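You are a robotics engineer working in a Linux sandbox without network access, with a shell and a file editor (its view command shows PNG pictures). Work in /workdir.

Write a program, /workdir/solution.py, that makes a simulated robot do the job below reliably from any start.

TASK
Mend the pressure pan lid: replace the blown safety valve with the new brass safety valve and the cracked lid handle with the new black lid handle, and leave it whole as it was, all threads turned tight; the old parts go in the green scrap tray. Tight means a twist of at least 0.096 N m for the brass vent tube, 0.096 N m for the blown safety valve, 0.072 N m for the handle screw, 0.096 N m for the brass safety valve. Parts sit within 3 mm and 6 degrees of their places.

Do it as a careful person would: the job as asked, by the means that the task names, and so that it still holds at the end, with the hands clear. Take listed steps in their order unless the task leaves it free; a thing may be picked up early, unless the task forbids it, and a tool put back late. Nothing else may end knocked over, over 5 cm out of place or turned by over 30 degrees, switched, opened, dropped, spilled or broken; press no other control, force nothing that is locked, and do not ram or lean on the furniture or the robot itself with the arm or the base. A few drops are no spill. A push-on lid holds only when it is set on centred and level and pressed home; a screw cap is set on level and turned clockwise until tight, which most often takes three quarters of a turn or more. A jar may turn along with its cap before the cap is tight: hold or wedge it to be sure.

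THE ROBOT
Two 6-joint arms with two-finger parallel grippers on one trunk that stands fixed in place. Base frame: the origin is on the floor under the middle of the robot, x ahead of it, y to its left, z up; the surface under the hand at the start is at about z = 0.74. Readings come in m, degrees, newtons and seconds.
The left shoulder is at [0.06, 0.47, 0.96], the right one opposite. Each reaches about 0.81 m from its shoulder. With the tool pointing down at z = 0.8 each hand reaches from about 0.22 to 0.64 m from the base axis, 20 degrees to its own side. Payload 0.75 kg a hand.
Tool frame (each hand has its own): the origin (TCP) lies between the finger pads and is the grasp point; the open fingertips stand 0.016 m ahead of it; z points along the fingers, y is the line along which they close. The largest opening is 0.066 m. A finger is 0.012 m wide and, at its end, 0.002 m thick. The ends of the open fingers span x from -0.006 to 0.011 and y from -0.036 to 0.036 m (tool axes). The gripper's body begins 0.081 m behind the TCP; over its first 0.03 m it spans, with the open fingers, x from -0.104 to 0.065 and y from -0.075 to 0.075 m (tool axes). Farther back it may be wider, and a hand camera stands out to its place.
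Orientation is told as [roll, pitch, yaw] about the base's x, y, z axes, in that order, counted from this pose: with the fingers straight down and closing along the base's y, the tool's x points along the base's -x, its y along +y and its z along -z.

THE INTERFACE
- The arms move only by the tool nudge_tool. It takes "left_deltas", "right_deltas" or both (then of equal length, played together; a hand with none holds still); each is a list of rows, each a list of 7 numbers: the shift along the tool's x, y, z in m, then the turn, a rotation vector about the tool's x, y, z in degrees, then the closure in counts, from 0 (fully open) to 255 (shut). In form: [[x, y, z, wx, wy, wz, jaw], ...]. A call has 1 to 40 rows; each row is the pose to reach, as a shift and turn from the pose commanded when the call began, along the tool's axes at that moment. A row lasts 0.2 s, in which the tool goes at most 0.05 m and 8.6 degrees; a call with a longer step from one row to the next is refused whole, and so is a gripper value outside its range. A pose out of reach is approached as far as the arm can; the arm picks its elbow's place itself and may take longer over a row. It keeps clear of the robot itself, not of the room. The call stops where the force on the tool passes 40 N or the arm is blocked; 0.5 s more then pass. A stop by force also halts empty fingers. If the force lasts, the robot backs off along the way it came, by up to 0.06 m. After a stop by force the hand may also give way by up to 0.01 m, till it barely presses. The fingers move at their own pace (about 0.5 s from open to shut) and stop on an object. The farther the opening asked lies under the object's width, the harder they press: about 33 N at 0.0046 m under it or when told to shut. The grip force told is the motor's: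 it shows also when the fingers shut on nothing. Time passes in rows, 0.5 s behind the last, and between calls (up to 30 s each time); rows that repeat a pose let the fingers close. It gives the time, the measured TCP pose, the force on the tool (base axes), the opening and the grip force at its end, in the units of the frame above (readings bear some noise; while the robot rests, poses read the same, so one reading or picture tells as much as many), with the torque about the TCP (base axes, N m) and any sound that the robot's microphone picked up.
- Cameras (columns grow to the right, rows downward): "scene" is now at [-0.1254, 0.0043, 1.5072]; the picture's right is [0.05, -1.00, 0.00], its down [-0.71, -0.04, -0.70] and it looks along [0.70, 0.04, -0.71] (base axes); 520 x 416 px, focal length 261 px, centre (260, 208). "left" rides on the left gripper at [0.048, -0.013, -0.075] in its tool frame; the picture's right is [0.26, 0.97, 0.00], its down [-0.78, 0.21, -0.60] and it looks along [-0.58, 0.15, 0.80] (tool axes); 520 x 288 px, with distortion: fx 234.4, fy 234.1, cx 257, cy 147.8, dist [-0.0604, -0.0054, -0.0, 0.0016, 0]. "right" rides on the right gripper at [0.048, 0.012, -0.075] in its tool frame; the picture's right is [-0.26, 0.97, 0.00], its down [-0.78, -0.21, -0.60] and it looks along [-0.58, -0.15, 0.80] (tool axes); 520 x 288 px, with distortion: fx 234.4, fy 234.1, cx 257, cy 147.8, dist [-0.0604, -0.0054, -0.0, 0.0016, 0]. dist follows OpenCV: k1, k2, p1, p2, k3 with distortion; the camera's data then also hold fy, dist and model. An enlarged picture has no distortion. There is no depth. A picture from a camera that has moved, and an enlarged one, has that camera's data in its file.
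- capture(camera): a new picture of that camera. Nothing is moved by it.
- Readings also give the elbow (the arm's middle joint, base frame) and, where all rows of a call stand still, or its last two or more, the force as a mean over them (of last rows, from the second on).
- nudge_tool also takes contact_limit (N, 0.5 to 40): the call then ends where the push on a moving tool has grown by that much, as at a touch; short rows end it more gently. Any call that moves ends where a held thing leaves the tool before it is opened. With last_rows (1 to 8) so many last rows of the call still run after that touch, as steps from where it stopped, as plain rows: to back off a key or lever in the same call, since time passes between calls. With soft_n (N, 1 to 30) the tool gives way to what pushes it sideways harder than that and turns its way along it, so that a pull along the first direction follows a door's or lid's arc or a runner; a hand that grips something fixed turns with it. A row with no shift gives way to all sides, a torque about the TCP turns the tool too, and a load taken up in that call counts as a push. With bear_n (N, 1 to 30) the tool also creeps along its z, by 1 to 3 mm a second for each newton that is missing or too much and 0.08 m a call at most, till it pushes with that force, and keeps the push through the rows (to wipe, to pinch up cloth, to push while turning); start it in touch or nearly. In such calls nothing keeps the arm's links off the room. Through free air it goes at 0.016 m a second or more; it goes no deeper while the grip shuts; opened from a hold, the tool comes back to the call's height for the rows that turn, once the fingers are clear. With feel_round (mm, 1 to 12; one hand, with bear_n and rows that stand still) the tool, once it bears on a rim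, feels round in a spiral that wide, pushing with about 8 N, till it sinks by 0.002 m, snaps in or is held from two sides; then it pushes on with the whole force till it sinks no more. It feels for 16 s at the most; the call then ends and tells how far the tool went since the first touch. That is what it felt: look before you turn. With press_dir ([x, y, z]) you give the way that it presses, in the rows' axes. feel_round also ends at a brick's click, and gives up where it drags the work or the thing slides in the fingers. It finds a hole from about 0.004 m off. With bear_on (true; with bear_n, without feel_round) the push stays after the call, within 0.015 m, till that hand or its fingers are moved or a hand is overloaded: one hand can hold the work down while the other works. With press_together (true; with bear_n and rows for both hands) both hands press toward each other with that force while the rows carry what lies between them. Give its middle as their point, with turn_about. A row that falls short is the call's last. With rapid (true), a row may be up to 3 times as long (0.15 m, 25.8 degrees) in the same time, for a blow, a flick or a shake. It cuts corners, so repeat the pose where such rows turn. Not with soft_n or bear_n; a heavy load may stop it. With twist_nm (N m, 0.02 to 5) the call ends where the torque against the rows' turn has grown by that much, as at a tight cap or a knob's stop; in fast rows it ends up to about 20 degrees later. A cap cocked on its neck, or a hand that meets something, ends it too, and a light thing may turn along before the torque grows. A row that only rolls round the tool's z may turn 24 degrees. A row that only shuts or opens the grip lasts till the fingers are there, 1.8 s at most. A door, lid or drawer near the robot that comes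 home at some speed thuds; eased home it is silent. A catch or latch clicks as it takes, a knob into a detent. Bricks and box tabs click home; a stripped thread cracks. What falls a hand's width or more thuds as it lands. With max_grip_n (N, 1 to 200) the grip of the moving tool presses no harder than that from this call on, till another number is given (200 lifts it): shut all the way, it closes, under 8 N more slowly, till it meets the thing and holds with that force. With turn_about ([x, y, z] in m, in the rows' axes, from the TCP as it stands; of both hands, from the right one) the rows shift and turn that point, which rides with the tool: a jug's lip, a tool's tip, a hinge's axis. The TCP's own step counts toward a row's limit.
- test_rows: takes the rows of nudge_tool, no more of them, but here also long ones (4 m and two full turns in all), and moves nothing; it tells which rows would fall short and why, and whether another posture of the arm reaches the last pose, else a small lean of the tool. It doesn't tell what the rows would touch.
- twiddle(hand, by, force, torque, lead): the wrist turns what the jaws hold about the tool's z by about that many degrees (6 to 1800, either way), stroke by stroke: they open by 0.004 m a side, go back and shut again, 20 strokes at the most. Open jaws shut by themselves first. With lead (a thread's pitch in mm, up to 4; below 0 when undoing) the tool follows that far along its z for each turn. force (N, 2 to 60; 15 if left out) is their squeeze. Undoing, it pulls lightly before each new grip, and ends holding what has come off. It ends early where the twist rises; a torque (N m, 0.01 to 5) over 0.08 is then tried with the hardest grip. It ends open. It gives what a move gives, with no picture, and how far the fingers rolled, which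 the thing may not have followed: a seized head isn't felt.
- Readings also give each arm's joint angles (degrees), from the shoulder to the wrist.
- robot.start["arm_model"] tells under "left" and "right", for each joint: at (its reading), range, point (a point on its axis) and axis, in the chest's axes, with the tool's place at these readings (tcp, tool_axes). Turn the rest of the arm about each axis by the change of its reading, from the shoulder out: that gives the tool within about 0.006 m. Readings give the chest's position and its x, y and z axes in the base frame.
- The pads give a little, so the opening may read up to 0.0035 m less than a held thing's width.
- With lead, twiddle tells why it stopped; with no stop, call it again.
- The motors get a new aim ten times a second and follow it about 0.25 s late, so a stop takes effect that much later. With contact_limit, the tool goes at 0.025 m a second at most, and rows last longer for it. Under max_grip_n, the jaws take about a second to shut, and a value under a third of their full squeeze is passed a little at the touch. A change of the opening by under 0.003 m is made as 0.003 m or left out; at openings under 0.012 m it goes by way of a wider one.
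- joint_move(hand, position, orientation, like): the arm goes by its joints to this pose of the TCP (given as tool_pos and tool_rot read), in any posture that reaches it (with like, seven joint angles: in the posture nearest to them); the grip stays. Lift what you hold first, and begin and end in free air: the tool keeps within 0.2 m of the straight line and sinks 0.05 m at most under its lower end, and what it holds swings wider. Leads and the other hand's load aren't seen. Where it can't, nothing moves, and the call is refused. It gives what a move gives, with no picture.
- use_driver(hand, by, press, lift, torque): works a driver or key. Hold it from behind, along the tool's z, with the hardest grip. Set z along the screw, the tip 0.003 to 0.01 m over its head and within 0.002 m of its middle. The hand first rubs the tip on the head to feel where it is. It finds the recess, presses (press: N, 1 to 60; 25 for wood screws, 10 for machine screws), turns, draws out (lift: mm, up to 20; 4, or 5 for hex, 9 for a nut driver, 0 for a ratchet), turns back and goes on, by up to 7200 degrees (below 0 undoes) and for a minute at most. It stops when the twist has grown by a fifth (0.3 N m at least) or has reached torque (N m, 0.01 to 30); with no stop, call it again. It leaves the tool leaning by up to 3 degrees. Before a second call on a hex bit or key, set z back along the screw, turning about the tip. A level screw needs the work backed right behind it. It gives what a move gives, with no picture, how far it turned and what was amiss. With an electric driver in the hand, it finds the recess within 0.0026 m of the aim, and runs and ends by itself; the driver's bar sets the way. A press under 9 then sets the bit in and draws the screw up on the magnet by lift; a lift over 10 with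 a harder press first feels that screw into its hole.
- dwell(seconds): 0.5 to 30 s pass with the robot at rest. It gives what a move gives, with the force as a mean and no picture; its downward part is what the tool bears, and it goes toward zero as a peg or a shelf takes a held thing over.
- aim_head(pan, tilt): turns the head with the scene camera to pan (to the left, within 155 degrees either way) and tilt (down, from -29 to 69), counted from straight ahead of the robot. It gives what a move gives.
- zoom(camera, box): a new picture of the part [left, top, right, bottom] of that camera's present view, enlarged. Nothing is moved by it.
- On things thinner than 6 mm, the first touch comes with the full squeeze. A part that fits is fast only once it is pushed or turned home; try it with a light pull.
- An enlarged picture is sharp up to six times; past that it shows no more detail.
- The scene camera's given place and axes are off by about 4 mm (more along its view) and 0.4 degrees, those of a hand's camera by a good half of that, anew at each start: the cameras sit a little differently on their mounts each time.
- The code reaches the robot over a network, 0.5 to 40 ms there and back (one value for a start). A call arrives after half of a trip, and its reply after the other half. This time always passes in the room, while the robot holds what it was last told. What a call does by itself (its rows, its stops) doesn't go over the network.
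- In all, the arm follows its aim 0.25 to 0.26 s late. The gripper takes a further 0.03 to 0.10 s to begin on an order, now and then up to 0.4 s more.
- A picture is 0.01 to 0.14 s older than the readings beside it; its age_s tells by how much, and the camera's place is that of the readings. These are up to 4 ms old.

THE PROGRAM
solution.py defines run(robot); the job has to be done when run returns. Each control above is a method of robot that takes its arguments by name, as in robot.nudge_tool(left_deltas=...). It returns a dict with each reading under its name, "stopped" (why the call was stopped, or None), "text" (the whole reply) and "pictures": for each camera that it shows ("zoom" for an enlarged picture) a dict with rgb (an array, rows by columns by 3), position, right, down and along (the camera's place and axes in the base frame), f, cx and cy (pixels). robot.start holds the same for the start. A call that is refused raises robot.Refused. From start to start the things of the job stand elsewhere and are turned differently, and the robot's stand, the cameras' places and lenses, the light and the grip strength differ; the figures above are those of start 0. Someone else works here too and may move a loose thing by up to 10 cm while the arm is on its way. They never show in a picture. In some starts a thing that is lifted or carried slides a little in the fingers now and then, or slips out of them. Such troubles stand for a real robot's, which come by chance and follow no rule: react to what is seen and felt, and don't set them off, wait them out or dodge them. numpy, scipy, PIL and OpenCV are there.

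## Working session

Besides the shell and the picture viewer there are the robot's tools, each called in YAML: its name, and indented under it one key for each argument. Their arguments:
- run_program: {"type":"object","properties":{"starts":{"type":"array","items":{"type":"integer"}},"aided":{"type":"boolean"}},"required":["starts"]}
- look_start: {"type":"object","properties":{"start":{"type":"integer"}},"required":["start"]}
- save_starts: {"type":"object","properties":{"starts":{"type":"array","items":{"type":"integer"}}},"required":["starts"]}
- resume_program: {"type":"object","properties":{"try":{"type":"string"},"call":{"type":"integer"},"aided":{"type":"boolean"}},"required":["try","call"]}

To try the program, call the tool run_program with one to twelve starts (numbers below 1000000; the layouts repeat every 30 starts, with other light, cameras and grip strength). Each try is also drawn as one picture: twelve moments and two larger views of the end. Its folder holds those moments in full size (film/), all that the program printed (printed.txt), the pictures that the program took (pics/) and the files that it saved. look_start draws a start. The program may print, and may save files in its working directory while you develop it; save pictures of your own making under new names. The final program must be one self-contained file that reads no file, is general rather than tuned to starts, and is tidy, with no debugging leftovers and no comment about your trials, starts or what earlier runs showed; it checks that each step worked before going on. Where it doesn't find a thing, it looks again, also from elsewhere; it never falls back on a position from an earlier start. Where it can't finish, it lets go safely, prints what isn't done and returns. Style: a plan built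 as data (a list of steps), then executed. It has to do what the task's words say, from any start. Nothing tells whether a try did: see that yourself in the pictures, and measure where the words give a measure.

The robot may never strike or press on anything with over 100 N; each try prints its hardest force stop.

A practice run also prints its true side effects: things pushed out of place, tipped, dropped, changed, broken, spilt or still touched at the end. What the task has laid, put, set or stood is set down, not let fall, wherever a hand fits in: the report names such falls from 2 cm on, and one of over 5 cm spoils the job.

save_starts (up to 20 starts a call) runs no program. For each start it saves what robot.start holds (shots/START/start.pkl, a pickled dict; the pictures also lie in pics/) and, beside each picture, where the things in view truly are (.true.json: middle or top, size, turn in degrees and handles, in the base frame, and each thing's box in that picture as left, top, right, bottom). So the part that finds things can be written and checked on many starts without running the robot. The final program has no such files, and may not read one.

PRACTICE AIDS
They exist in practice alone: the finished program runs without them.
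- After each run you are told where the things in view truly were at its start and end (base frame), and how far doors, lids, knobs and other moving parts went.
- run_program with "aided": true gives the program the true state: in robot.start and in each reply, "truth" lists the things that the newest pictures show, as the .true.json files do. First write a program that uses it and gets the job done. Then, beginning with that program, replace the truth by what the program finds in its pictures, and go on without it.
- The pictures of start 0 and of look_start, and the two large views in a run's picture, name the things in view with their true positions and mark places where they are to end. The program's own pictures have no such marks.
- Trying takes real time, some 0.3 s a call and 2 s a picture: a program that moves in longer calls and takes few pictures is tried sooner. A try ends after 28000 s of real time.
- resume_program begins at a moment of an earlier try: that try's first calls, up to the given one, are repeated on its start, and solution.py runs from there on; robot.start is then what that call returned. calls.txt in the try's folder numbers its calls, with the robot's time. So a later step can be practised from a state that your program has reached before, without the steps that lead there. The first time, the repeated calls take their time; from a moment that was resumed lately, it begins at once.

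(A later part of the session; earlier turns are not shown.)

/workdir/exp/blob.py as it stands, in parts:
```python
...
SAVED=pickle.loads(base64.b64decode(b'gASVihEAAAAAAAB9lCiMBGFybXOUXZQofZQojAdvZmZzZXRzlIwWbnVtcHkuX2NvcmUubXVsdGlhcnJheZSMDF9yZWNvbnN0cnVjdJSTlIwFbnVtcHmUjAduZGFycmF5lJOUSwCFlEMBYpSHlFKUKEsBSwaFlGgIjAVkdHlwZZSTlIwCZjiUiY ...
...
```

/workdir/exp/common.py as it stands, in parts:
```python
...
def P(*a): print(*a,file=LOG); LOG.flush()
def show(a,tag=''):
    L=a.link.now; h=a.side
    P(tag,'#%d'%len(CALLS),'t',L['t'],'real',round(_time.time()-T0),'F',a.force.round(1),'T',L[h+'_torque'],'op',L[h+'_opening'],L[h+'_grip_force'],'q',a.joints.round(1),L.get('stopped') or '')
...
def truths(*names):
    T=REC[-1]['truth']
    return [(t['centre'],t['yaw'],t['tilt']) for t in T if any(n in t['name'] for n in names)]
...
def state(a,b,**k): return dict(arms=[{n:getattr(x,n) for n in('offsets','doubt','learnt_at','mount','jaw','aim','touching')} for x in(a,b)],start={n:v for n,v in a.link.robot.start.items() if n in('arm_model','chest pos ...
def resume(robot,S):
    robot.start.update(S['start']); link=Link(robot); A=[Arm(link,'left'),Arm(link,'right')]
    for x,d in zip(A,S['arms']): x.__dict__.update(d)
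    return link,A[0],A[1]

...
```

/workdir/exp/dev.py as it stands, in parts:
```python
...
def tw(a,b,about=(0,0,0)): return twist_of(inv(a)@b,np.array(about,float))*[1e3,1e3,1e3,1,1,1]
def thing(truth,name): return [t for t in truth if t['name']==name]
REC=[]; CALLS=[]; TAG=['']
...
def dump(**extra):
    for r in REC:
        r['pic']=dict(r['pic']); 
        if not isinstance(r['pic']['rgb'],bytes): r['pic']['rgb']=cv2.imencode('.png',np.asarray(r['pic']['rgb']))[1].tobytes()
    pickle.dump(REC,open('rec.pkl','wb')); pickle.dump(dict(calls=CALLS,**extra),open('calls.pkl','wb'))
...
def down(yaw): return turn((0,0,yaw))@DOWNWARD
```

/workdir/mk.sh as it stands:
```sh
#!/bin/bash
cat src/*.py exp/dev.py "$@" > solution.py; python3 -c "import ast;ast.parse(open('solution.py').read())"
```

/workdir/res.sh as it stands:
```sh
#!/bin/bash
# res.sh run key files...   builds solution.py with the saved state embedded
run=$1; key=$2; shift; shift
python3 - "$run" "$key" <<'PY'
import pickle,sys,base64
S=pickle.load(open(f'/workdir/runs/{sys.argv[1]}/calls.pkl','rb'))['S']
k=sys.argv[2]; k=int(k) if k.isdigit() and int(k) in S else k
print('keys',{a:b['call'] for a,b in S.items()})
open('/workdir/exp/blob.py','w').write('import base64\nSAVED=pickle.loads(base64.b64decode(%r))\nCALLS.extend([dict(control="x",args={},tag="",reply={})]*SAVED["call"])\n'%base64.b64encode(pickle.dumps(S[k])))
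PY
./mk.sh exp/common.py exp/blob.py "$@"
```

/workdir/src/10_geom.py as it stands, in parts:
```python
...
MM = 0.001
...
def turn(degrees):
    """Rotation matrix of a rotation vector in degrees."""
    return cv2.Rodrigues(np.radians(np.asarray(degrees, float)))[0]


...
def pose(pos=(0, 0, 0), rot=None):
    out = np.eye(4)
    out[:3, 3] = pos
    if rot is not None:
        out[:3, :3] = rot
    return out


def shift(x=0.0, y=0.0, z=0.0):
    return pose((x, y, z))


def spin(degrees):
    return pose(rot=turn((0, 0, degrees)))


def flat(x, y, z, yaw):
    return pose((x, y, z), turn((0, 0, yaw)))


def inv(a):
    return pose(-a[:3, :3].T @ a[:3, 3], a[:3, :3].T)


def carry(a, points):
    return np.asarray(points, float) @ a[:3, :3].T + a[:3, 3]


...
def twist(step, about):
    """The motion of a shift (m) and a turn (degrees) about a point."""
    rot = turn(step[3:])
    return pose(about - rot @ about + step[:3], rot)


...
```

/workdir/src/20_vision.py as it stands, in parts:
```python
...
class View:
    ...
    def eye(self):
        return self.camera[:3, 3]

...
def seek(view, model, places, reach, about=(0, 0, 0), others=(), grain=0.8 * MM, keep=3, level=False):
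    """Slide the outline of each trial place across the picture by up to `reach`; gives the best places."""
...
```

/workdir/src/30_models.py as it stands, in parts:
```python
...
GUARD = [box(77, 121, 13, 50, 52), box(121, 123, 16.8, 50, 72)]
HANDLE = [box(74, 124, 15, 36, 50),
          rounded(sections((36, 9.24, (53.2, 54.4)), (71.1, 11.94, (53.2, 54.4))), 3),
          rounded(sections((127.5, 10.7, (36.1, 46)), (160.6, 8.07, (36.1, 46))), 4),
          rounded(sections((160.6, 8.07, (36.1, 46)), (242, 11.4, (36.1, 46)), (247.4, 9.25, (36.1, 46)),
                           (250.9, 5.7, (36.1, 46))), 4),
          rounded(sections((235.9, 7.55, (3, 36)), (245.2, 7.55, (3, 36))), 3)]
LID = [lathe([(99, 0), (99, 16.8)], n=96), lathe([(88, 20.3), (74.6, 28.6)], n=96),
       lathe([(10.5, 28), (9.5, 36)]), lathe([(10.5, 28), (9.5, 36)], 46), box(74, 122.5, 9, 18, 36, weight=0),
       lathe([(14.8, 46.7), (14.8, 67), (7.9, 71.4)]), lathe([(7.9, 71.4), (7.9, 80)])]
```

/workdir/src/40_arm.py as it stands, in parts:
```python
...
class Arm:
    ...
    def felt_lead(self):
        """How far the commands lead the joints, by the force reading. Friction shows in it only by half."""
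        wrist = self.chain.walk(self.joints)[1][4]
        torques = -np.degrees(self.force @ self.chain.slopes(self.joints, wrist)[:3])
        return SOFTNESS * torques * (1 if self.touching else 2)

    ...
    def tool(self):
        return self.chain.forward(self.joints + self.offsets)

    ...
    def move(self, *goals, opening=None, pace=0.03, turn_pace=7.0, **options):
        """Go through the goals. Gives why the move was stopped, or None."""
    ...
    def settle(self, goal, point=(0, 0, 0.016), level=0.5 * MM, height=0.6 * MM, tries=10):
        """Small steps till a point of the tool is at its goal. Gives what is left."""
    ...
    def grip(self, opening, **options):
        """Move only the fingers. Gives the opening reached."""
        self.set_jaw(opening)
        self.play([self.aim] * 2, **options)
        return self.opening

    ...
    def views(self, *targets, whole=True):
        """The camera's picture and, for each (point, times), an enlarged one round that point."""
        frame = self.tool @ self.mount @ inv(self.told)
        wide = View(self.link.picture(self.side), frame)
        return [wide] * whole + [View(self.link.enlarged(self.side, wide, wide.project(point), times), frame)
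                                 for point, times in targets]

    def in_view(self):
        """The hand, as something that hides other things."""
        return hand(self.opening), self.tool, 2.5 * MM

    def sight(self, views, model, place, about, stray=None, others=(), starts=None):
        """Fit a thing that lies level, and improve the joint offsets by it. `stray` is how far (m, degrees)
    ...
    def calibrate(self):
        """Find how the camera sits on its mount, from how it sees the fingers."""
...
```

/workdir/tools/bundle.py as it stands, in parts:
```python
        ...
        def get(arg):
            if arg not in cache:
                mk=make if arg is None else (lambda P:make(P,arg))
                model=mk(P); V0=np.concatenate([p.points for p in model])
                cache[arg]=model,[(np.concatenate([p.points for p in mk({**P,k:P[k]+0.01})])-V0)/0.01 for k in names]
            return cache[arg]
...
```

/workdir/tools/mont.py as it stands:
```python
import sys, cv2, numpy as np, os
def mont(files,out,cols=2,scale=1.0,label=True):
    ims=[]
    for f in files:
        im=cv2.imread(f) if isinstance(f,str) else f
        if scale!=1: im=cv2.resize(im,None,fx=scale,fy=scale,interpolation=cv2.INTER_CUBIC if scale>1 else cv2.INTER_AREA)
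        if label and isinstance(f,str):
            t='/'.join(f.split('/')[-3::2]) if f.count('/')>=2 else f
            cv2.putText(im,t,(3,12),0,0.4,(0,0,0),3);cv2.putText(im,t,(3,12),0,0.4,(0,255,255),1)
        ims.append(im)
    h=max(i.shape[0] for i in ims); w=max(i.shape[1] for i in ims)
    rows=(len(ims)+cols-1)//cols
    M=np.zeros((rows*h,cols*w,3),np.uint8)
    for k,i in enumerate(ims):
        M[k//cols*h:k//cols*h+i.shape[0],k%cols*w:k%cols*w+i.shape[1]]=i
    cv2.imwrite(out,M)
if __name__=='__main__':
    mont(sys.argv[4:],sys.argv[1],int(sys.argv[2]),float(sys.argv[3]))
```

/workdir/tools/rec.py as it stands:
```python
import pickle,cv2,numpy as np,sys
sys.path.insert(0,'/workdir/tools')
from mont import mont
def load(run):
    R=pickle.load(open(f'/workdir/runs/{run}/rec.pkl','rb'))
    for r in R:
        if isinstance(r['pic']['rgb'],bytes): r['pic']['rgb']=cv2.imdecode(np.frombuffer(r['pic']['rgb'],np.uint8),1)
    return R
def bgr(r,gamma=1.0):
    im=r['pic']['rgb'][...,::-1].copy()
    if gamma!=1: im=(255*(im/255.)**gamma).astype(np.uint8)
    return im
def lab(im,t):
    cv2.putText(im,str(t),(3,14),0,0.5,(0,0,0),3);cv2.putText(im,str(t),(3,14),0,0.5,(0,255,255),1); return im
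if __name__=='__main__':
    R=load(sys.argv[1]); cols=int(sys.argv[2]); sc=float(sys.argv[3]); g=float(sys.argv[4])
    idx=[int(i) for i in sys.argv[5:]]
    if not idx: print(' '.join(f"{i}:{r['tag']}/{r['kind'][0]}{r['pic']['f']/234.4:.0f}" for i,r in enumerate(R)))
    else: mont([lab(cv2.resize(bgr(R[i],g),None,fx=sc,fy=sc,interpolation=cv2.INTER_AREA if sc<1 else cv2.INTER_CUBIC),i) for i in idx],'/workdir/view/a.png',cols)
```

View /workdir/view/a.png

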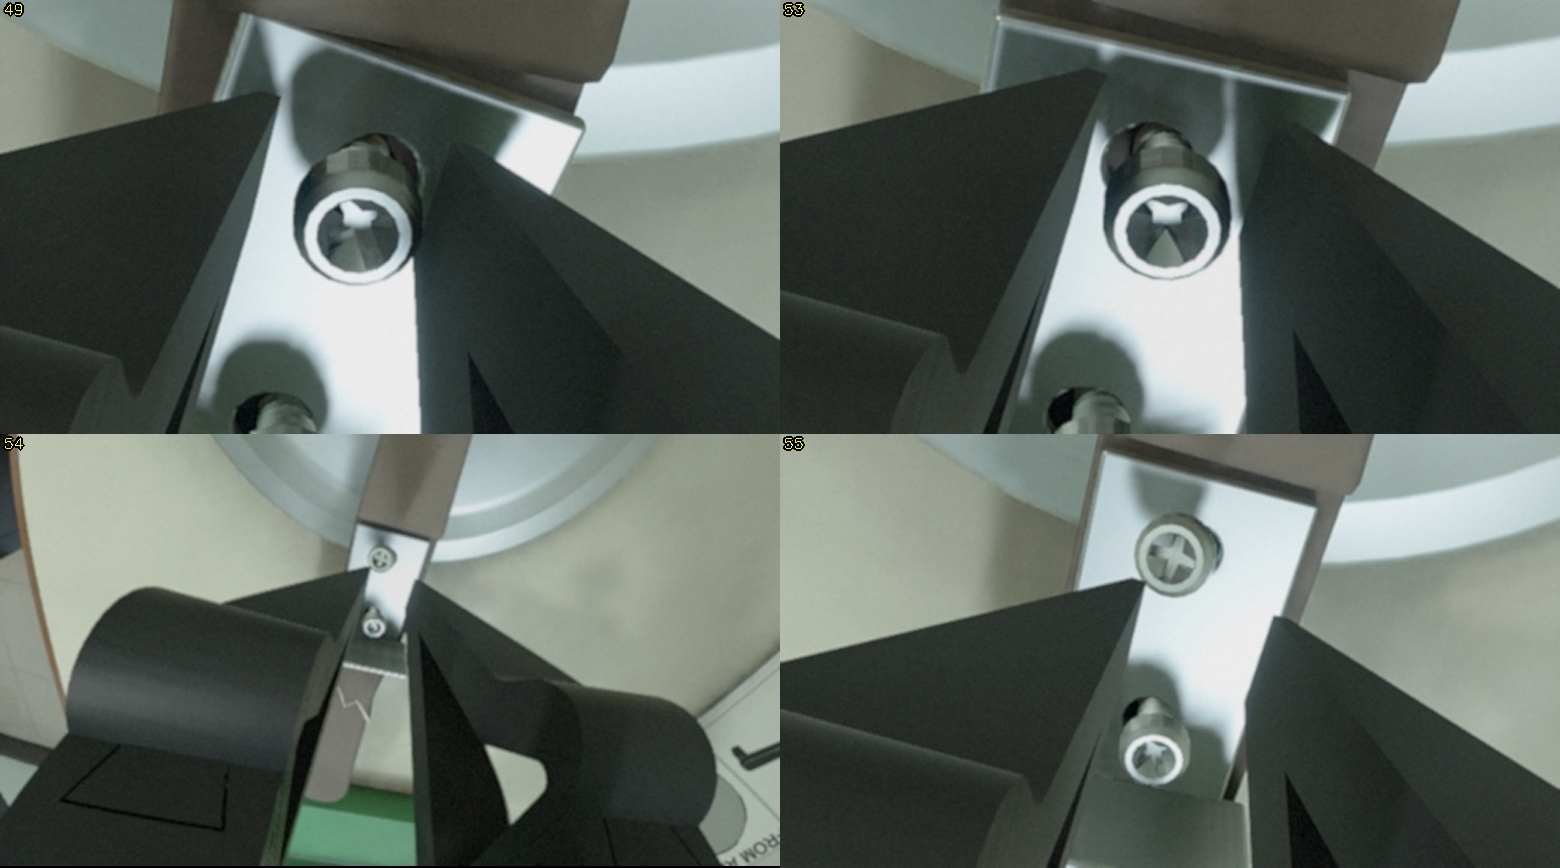

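```bash
cd /workdir && cat tools/bundle.py; cat > exp/e15.py <<'EOF'
def shots(a,tag,*targets,**extra):
    TAG[0]=tag; n=len(REC); V=a.views(*targets)
    for r in REC[n:]: r.update(extra)
    P('shots',tag,n,len(REC)-1); return V
def run(robot):
  S={}
  try:
    link,a,b=resume(robot,SAVED); L=SAVED['L']; about=np.array([0.098,0,0.052])
    b.calibrate()
    V=a.views((carry(L,about),3)); T=REC[-1]['truth']
    H=a.sight(V,HANDLE,L,about,(0.002,2)); P('handle',H.score,tw(L,H.place,about)); H=H.place
    def at(x,z,lean=0,yaw=0,F=None): return (H if F is None else F)@shift(x*MM,0,z*MM)@spin(yaw)@pose(rot=turn((0,-lean,0))@down(0))@shift(-0.3*MM,0,-0.016)
    for k,(x,lean) in enumerate(((84.5,0),(110,13))):
        a.move(at(x,75,lean),opening=0.018); a.move(at(x,62,lean)); a.settle(at(x,61,lean),height=2*MM,level=0.7*MM); a.move(at(x,55,lean),pace=0.003); P('grip',a.grip(0))
        a.move(shift(0,0,0.03)@a.tool,pace=0.005); shots(a,'screw in hand',(carry(a.tool,(0,0,0.018)),4)); P(truths('handle screw'))
        a.move(shift(0,0,0.04)@a.tool)
        spot=pose((0.31+0.05*k,0.335,0.74+0.016+0.024),down(-60))
        a.move(shift(0,0,0.08)@spot); a.move(spot,pace=0.01);  shots(a,'screw in hand',(carry(a.tool,(0,0,0.018)),4)); a.grip(0.03); a.move(shift(0,0,0.07)@spot); shots(a,'lying screw',((0.31+0.05*k,0.335,0.745),3))
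    a.move(at(110,110),opening=0.05); V=shots(a,'guard',(carry(H,about),3),L=H)
    G=a.sight(V,GUARD,H,about,(0.003,4)); P('guard',G.score,tw(H,G.place,about)); G=G.place
    a.move(at(124.6,80,F=G)); a.move(at(124.6,58,F=G),pace=0.006); P('grip',a.grip(0)); a.move(shift(0,0,0.04)@a.tool,pace=0.01); shots(a,'guard in hand',(carry(a.tool,(0.02,0,0.018)),2.5)); P(truths('guard'))
    spot=pose((0.33,0.05,0.74+0.016+0.009),down(-90))
    a.move(shift(0,0,0.09)@spot); a.move(spot,pace=0.01); a.grip(0.05); a.move(shift(0,0,0.09)@spot); shots(a,'guard on table',((0.33,0.07,0.745),3))
    a.move(at(98,100),opening=0.05); shots(a,'old handle',(carry(H,about),3),L=H)
    a.move(pose((0.42,0.42,0.98),down(-20)))
    S[0]=state(a,b,L=L,H=H,call=len(CALLS))
    b.move(at(200,110,-30),opening=0.05); V=shots(b,'old handle R',(carry(H,(0.15,0,0.05)),2),L=H)
    c=[p for s,p in seek(V[0],HANDLE,[H],0.025,(0.15,0,0.05),[b.in_view()])]
    f=b.sight(V,HANDLE,H,(0.15,0,0.05),(0.003,1),starts=c); P('R sees',f.score,tw(H,f.place,about),b.offsets); H=f.place
    b.move(at(175,70,-30)); b.move(at(175,35,-30),pace=0.008); P('grip',b.grip(0)); show(b)
    b.move(shift(0,0,0.04)@b.tool,pace=0.008); shots(b,'handle in R',(carry(H,(0.10,0,0.09)),2)); show(b); P(truths('cracked'))
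    hold=inv(H)@at(175,35,-30); t=thing(T+robot.start.get('truth',[]),'scrap tray'); c=(0.437,-0.151)
    goal=flat(c[0],c[1],0.744,0)@shift(-0.144,0,0)
    b.move(shift(0,0,0.06)@goal@hold); b.move(goal@pose(rot=turn((0,0,0)))@hold,pace=0.008); show(b); b.grip(0.05); b.move(shift(0,0,0.1)@b.tool); shots(b,'in scrap'); P(truths('cracked'))
    b.move(pose((0.3,-0.4,1.05),down(0)))
    for x,z,lean,yaw in ((110,100,0,0),(110,70,0,0),(70,100,0,0),(90,100,0,60),(90,100,20,-50),(90,90,-25,0)):
        a.move(at(x,z,lean,yaw,L),opening=0.06); V=shots(a,'bare',(carry(L,(0.098,0,0.036)),3.5),(carry(L,(0.046,0,0.042)),4),L=L)
        f=a.sight(V,LID[:4]+LID[5:],L,(0.05,0,0.04),(0.004,0.01)); P('lid',f.score,tw(L,f.place,about),truths('pan lid')[0])
        for r in REC[-3:]: r['frame']=a.tool@a.mount@inv(a.told); r['L']=f.place
    S[1]=state(a,b,L=f.place,call=len(CALLS))
    R=flat(0.458,0.507,0.744,-2)
    for x,z,lean,yaw in ((0,110,0,0),(-40,80,0,0),(0,90,0,60),(0,90,20,-60),(-30,90,-25,0)):
        a.move(at(x,z,lean,yaw,R),opening=0.06); V=shots(a,'rack',(carry(R,(-0.03,0,0.02)),2),L=R)
  finally: dump(S=S)
EOF
./res.sh 017_start5 1 exp/e15.py
```

```text
# offline: fit shape parameters and one pose per group of views
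from scipy.spatial import cKDTree
def index_outline(o,model,place):
    eye=carry(inv(place),o.view.eye); best=np.full(len(o.points),1e9); out=np.zeros((len(o.points),4))
    for k,part in enumerate(model):
        if part.weight<=0: continue
        a,b=part.edges(eye)
        if not len(a): continue
        tr=cKDTree(part.points); ia=tr.query(a)[1]; ib=tr.query(b)[1]
        d=b-a; t=np.clip(((o.points[:,None]-a)*d).sum(2)/(d*d).sum(1),0,1)
        dist=np.linalg.norm(o.points[:,None]-a-t[...,None]*d,axis=2); e=dist.argmin(1); r=np.arange(len(e))
        m=dist[r,e]<best; best[m]=dist[r,e][m]; out[m]=np.c_[np.full(len(e),k),ia[e],ib[e],t[r,e]][m]
    off=np.r_[0,np.cumsum([len(p.points) for p in model])]
    k=out[:,0].astype(int)
    return off[k]+out[:,1].astype(int),off[k]+out[:,2].astype(int),out[:,3:]
def bundle(make,P,sig,groups,places,about,slack,spreads=(1.0,0.7,0.5,0.4,0.3,0.2,0.15,0.15),others=None):
    names=[n for n in P if sig.get(n,2)>0]; P=dict(P); P0=dict(P); places=list(places); exp=list(places); about=np.array(about,float)
    probes=np.diag([1e-5]*3+[1e-2]*3); n=len(names); G=len(groups)
    for sp in spreads:
        cache={}
        def get(arg):
            if arg not in cache:
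                mk=make if arg is None else (lambda P:make(P,arg))
                model=mk(P); V0=np.concatenate([p.points for p in model])
                cache[arg]=model,[(np.concatenate([p.points for p in mk({**P,k:P[k]+0.01})])-V0)/0.01 for k in names]
            return cache[arg]
        A=[];B=[];W=[];SP=[]
        for g,views in enumerate(groups):
            pl=places[g]
            for v in views:
                model,dV=get(getattr(v,'arg',None))
                o=Outline(v,model,pl,others[g] if others else (),spacing=3)
                if len(o.points)<4: continue
                ia,ib,t=index_outline(o,model,pl)
                s=max(1.2,sp*MM*v.scale(carry(pl,about))); goal,ac,cl=o.match(pl,s)
                px=v.project(carry(pl,o.points)); J=np.zeros((len(px),n+6*G))
                for i,d in enumerate(dV): J[:,i]=((v.project(carry(pl,o.points+0.01*(d[ia]*(1-t)+d[ib]*t)))-px)*ac).sum(1)/0.01
                for i,p in enumerate(probes): J[:,n+6*g+i]=((v.project(carry(pl@twist(p,about),o.points))-px)*ac).sum(1)/p[i]
                A.append(J);B.append(((goal-px)*ac).sum(1));W.append(cl);SP.append(np.full(len(cl),s))
        A,B,W,SP=map(np.concatenate,(A,B,W,SP))
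        sg=np.r_[[sig.get(k,2) for k in names],np.tile(slack,G)]
        x0=np.r_[[P[k]-P0[k] for k in names],np.concatenate([twist_of(inv(e)@p,about) for e,p in zip(exp,places)])]
        x=np.zeros(len(sg)); As=A*sg
        for it in range(6):
            w=0.25*W/(0.5*SP**2+(B-A@x)**2); H=As.T@(As*w[:,None])+np.eye(len(sg))
            x=sg*np.linalg.solve(H,As.T@(w*B)-x0/sg)
        for i,k in enumerate(names): P[k]+=x[i]
        places=[p@twist(x[n+6*g:n+6*g+6],about) for g,p in enumerate(places)]
    sd=np.sqrt(np.diag(np.linalg.inv(H)))*sg
    print(', '.join(f'{k}={P[k]:.2f}({sd[i]:.2f})' for i,k in enumerate(names)))
    return P,places
keys {0: 156, 1: 159}
```

resume_program:
  try: "017_start5"
  call: 159
  aided: true

```text
start 5: the program crashed; ended at 478 s after 74 calls; force stops 0; side effects: cracked handle is still touched; picture: runs/018_start5/film.png
truly, at the start (base frame, m): pressure pan lid middle [0.421, 0.212, 0.76], turned -87.0 degrees; black lid handle middle [0.46, 0.572, 0.773], turned -2.0 degrees; steel hand guard middle [0.425, 0.124, 0.801], turned -87.0 degrees; brass vent tube middle [0.42, 0.224, 0.787], turned -87.0 degrees; small whistle weight middle [0.42, 0.224, 0.802], turned -87.0 degrees; brass safety valve middle [0.311, 0.43, 0.753], turned -100.0 degrees; handle screw middle [0.424, 0.138, 0.785], turned -87.0 degrees; handle screw middle [0.425, 0.114, 0.785], turned -87.0 degrees; blown safety valve middle [0.422, 0.178, 0.779], turned -87.0 degrees; cracked lid handle middle [0.427, 0.08, 0.769], turned -87.0 degrees; scrap tray top [0.437, -0.151, 0.744], turned -87.0 degrees; green scrap tray middle [0.437, -0.151, 0.755], turned -87.0 degrees; cross screwdriver middle [0.456, 0.445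, 0.759], turned -2.0 degrees; repair tray middle [0.458, 0.507, 0.76], turned -92.0 degrees
truly, at the end (base frame, m): pressure pan lid middle [0.413, 0.213, 0.76], turned -84.0 degrees; black lid handle middle [0.46, 0.572, 0.773], turned -2.0 degrees; steel hand guard middle [0.332, 0.082, 0.751], turned -89.0 degrees; small whistle weight middle [0.412, 0.224, 0.802], turned -84.0 degrees; brass safety valve middle [0.311, 0.43, 0.753], turned -100.0 degrees; blown safety valve middle [0.417, 0.179, 0.779], turned -84.0 degrees; cracked lid handle middle [0.427, 0.08, 0.806], turned -85.0 degrees; scrap tray top [0.437, -0.151, 0.744], turned -87.0 degrees; green scrap tray middle [0.437, -0.151, 0.755], turned -87.0 degrees; cross screwdriver middle [0.456, 0.445, 0.759], turned -2.0 degrees; repair tray middle [0.458, 0.507, 0.76], turned -92.0 degrees; pan lid leaflet middle [0.782, 0.138, 0.873], turned -95.0 degrees
Traceback (most recent call last):
  File "solution.py", line 805, in run
    b.move(shift(0,0,0.06)@goal@hold); b.move(goal@pose(rot=turn((0,0,0)))@hold,pace=0.008); show(b); b.grip(0.05); b.move(shift(0,0,0.1)@b.tool); shots(b,'in scrap'); P(truths('cracked'))
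    ~~~~~~^^^^^^^^^^^^^^^^^^^^^^^^^^^
  File "solution.py", line 588, in move
    aims = self.route(goals, pace, turn_pace)
  File "solution.py", line 577, in route
    raise Trouble(f"a place is out of the {self.side} arm's reach")
<run_path>.Trouble: a place is out of the right arm's reach
```

```bash
cd /workdir && cat runs/018_start5/log.txt | sed 's/  */ /g'; python3 tools/rec.py 018_start5 3 1 0.7;  python3 tools/rec.py 018_start5 3 1 0.7 9 11 13 15 17 19 21 23 25 27 29 31
```

```text
handle 0.8800832532842954 [-0.34 -0.47 0.08 0. 0. -2.47]
grip 0.0077
shots screw in hand 7 8
[([0.424, 0.141, 0.821], 177.0, 12), ([0.427, 0.115, 0.79], -48.0, 0)]
shots screw in hand 9 10
shots lying screw 11 12
grip 0.0077
shots screw in hand 13 14
[([0.425, 0.113, 0.821], -47.0, 0)]
shots screw in hand 15 16
shots lying screw 17 18
shots guard 19 20
guard 0.8222961839288473 [ 0.9 -0.79 -0.3 0. 0. -0.44]
grip 0.0328
shots guard in hand 21 22
[([0.421, 0.126, 0.838], -86.0, 0)]
shots guard on table 23 24
shots old handle 25 26
shots old handle R 27 28
R sees 0.9815863071645728 [-1.53 0.92 -0.12 0. 0. 0.47] [-0.48 -0.16 0.58 0.4 1.04 0.94]
grip 0.0297
 #230 t 476.4 real 575 F [-0.5 -0.7 3.7] T [-0.27, 0.18, 0.15] op 0.0297 33.0 q [ 47.8 55.8 57.7 28.7 47.2 116.4] 
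shots handle in R 29 30
 #233 t 478.1 real 577 F [ 3.4 2.6 -5.8] T [0.16, -0.11, -0.13] op 0.0297 32.7 q [ 47.8 52.2 57. 26.8 51.1 119.2] 
[([0.427, 0.08, 0.806], -85.0, 0)]
0:/r1 1:/z3 2:/r1 3:/z3 4:/z3 5:/l1 6:/z3 7:screw in hand/l1 8:screw in hand/z4 9:screw in hand/l1 10:screw in hand/z4 11:lying screw/l1 12:lying screw/z3 13:screw in hand/l1 14:screw in hand/z4 15:screw in hand/l1 16:screw in hand/z4 17:lying screw/l1 18:lying screw/z3 19:guard/l1 20:guard/z3 21:guard in hand/l1 22:guard in hand/z2 23:guard on table/l1 24:guard on table/z3 25:old handle/l1 26:old handle/z3 27:old handle R/r1 28:old handle R/z2 29:handle in R/r1 30:handle in R/z2Traceback (most recent call last):
  File "/workdir/tools/rec.py", line 19, in <module>
    else: mont([lab(cv2.resize(bgr(R[i],g),None,fx=sc,fy=sc,interpolation=cv2.INTER_AREA if sc<1 else cv2.INTER_CUBIC),i) for i in idx],'/workdir/view/a.png',cols)
                                   ~^^^
IndexError: list index out of range
```

View /workdir/view/a.png

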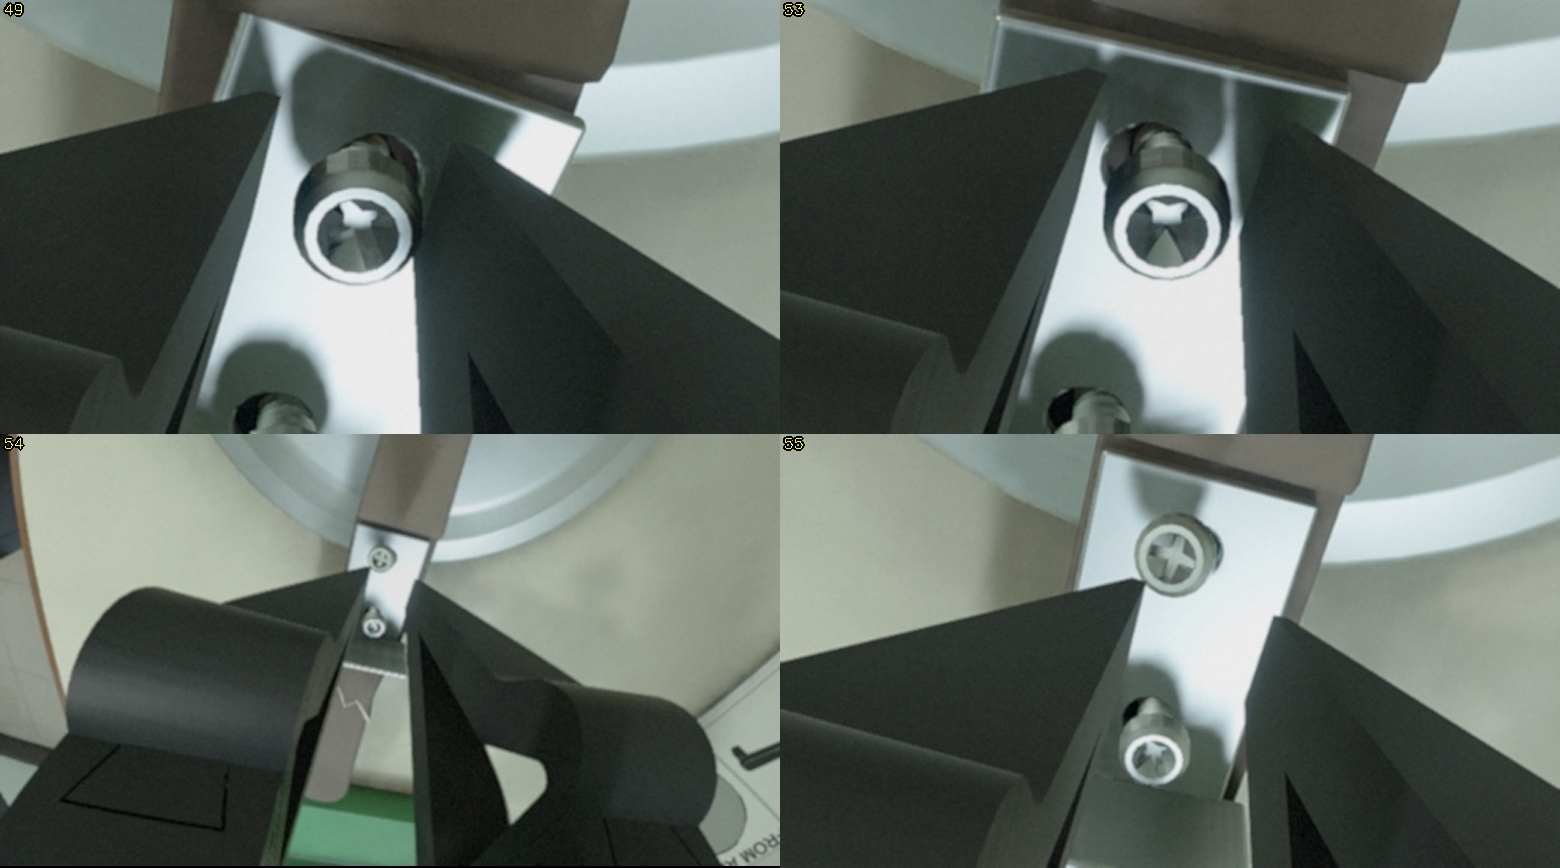

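```bash
cd /workdir && python3 tools/rec.py 018_start5 3 1 0.7 8 10 12 14 16 18 20 22 24 27 29 30
```

```text
(no output)
```

View /workdir/view/a.png

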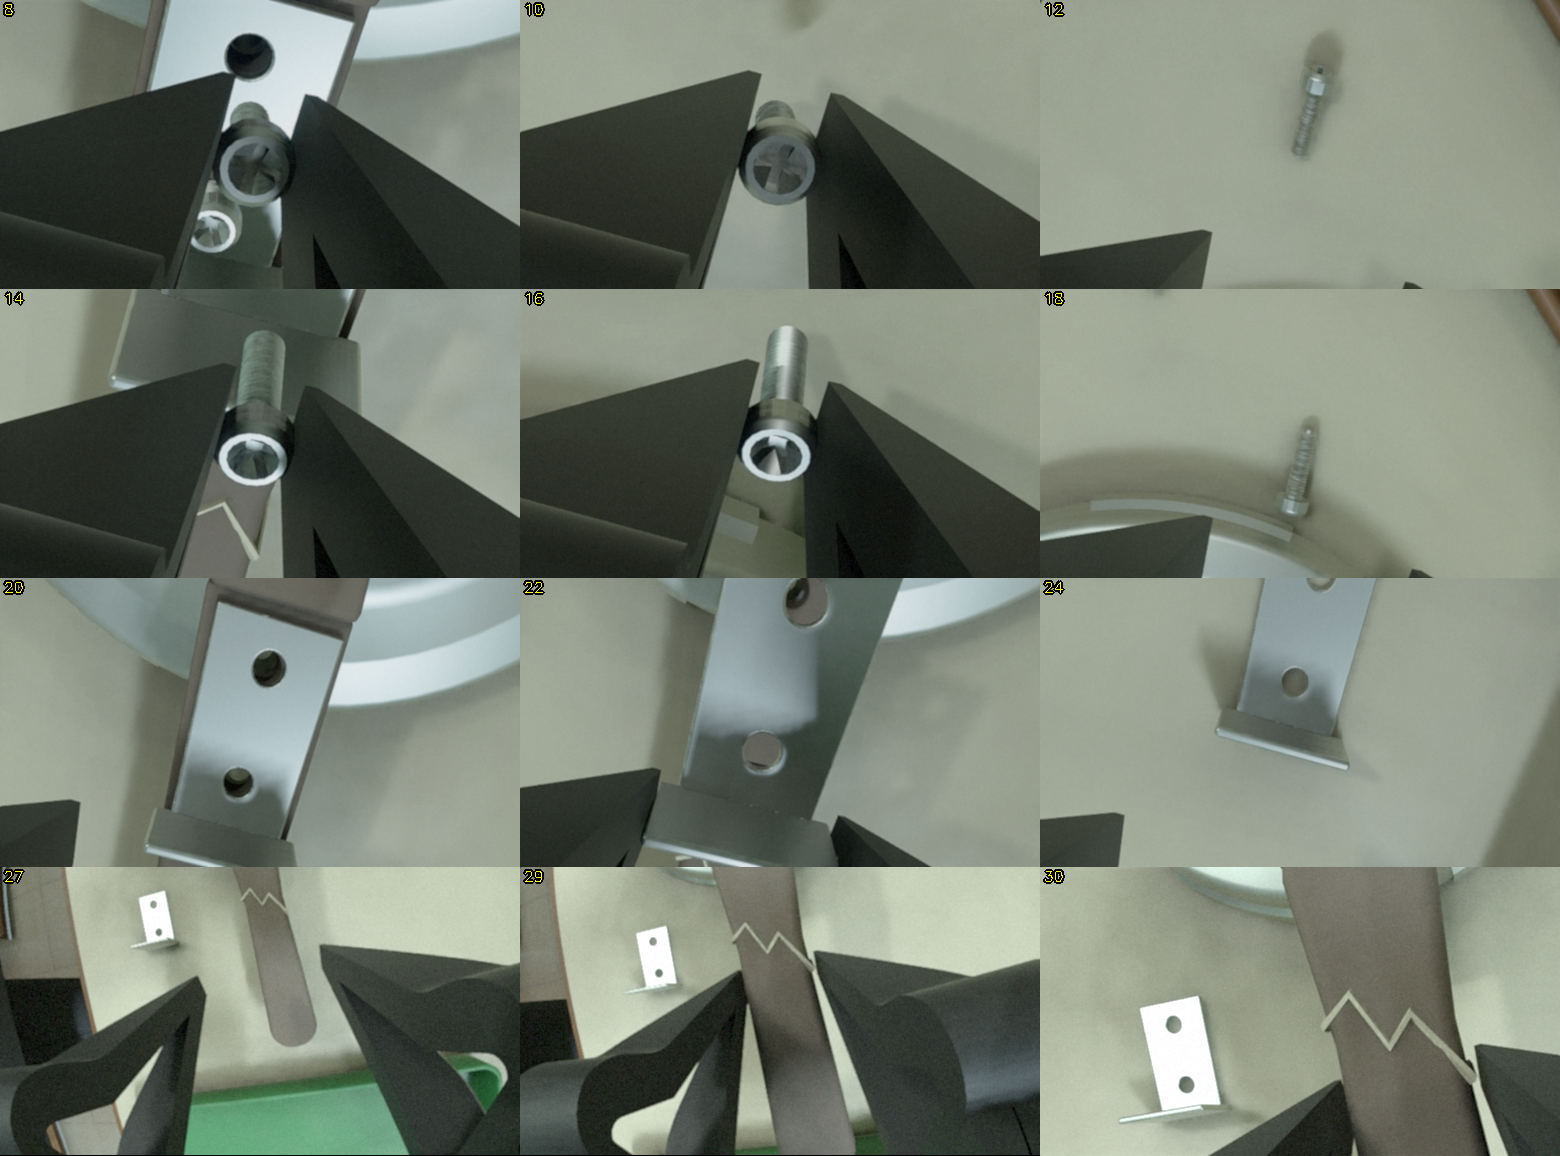

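```bash
cd /workdir && cat > exp/e16.py <<'EOF'
def shots(a,tag,*targets,**extra):
    TAG[0]=tag; n=len(REC); V=a.views(*targets)
    for r in REC[n:]: r.update(extra)
    P('shots',tag,n,len(REC)-1); return V
def run(robot):
  S={}
  try:
    link,a,b=resume(robot,SAVED); L=SAVED['L']; about=np.array([0.098,0,0.052]); CALLS.extend([CALLS[-1]]*(233-len(CALLS)))
    a.aim=a.joints+a.felt_lead(); b.aim=b.joints+b.felt_lead(); b.jaw=255; a.jaw=60
    b.offsets=np.array([-0.48,-0.16,0.58,0.4,1.04,0.94])
    def at(x,z,lean=0,yaw=0,F=None): return (L if F is None else F)@shift(x*MM,0,z*MM)@spin(yaw)@pose(rot=turn((0,-lean,0))@down(0))@shift(-0.3*MM,0,-0.016)
    hold=at(175,35,-30,0,np.eye(4))
    goal=flat(0.41,-0.151,0.744,0)@shift(-0.144,0,0)@twist(np.array([0,0,0,0,-12,0.]),np.array([0.245,0,0]))
    b.move(shift(0,0,0.07)@goal@hold); b.move(shift(0,0,0.004)@goal@hold,pace=0.008); show(b); b.grip(0.05); b.move(shift(-0.02,0,0.08)@b.tool); shots(b,'in scrap'); P(truths('cracked'))
    b.move(pose((0.3,-0.4,1.05),down(0)))
    for x,z,lean,yaw in ((110,100,0,0),(110,70,0,0),(70,100,0,0),(90,100,0,60),(90,100,20,-50),(90,90,-15,0)):
        a.move(at(x,z,lean,yaw,L),opening=0.06); V=shots(a,'bare',(carry(L,(0.098,0,0.036)),3.5),(carry(L,(0.046,0,0.042)),4),L=L)
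        f=a.sight(V,LID[:4]+LID[5:],L,(0.05,0,0.04),(0.004,0.01)); P('lid',f.score,tw(L,f.place,about),truths('pan lid')[0])
        for r in REC[-3:]: r['frame']=a.tool@a.mount@inv(a.told); r['L']=f.place
    S[1]=state(a,b,L=f.place,call=len(CALLS))
    R=flat(0.458,0.507,0.744,-2)
    for x,z,lean,yaw in ((0,110,0,0),(-40,80,0,0),(0,90,0,60),(0,90,20,-60),(-30,90,-15,0)):
        a.move(at(x,z,lean,yaw,R),opening=0.06); V=shots(a,'rack',(carry(R,(-0.03,0,0.02)),2),L=R)
  finally: dump(S=S)
EOF
./res.sh 017_start5 1 exp/e16.py
```

```text
keys {0: 156, 1: 159}
```

resume_program:
  try: "018_start5"
  call: 233
  aided: true

```text
start 5: the program ran to its end; ended at 516 s after 45 calls; force stops 0; side effects: none; picture: runs/019_start5/film.png
truly, at the start (base frame, m): pressure pan lid middle [0.421, 0.212, 0.76], turned -87.0 degrees; black lid handle middle [0.46, 0.572, 0.773], turned -2.0 degrees; steel hand guard middle [0.425, 0.124, 0.801], turned -87.0 degrees; brass vent tube middle [0.42, 0.224, 0.787], turned -87.0 degrees; small whistle weight middle [0.42, 0.224, 0.802], turned -87.0 degrees; brass safety valve middle [0.311, 0.43, 0.753], turned -100.0 degrees; handle screw middle [0.424, 0.138, 0.785], turned -87.0 degrees; handle screw middle [0.425, 0.114, 0.785], turned -87.0 degrees; blown safety valve middle [0.422, 0.178, 0.779], turned -87.0 degrees; cracked lid handle middle [0.427, 0.08, 0.769], turned -87.0 degrees; scrap tray top [0.437, -0.151, 0.744], turned -87.0 degrees; green scrap tray middle [0.437, -0.151, 0.755], turned -87.0 degrees; cross screwdriver middle [0.456, 0.445, 0.759], turned -2.0 degrees; repair tray middle [0.458, 0.507, 0.76], turned -92.0 degrees
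truly, at the end (base frame, m): pressure pan lid middle [0.413, 0.213, 0.76], turned -84.0 degrees; black lid handle middle [0.46, 0.572, 0.773], turned -2.0 degrees; steel hand guard middle [0.332, 0.082, 0.751], turned -89.0 degrees; small whistle weight middle [0.412, 0.224, 0.802], turned -84.0 degrees; brass safety valve middle [0.311, 0.43, 0.753], turned -100.0 degrees; blown safety valve middle [0.417, 0.179, 0.779], turned -84.0 degrees; cracked lid handle middle [0.41, -0.152, 0.752], turned 0.0 degrees; scrap tray top [0.437, -0.151, 0.744], turned -87.0 degrees; repair tray middle [0.458, 0.507, 0.76], turned -92.0 degrees; cross screwdriver middle [0.456, 0.445, 0.759], turned -2.0 degrees; green scrap tray middle [0.437, -0.151, 0.755], turned -87.0 degrees
```

```bash
cd /workdir && cat runs/019_start5/log.txt | sed 's/  */ /g'; python3 tools/rec.py 019_start5 3 1 0.7 1 2 5 11 9 14 17 18 19 20 24 26
```

```text
 #235 t 483.5 real 52 F [ 1.6 -0.2 2.7] T [-0.15, 0.17, 0.03] op 0.0297 33.2 q [36.2 51.7 63.3 10.3 78.8 31.3] 
shots in scrap 0 0
[([0.41, -0.152, 0.752], 0.0, 13)]
shots bare 1 3
lid 0.4201578145477232 [-0.01 -0.93 -0.46 -0.04 0.07 0.02] ([0.413, 0.213, 0.76], -84.0, 0)
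shots bare 4 6
lid 0.4601665008766401 [ 0.03 -0.7 -0.63 -0.06 0.08 -0.01] ([0.413, 0.213, 0.76], -84.0, 0)
shots bare 7 9
lid 0.5386806110130252 [ 0.2 -1.15 -0.17 0. 0. 0. ] ([0.413, 0.213, 0.76], -84.0, 0)
shots bare 10 12
lid 0.3495632610839121 [-0.02 -1.73 0.47 -0.07 -0.05 -0.64] ([0.413, 0.213, 0.76], -84.0, 0)
shots bare 13 15
lid 0.3404575386291972 [ 0.81 0.73 -0.06 0.01 -0.09 -0.07] ([0.413, 0.213, 0.76], -84.0, 0)
shots bare 16 18
lid 0.3429513234514697 [ 0.37 -1.12 -1.7 -0.15 0.26 0.03] ([0.413, 0.213, 0.76], -84.0, 0)
shots rack 19 20
shots rack 21 22
shots rack 23 24
shots rack 25 26
shots rack 27 28
```

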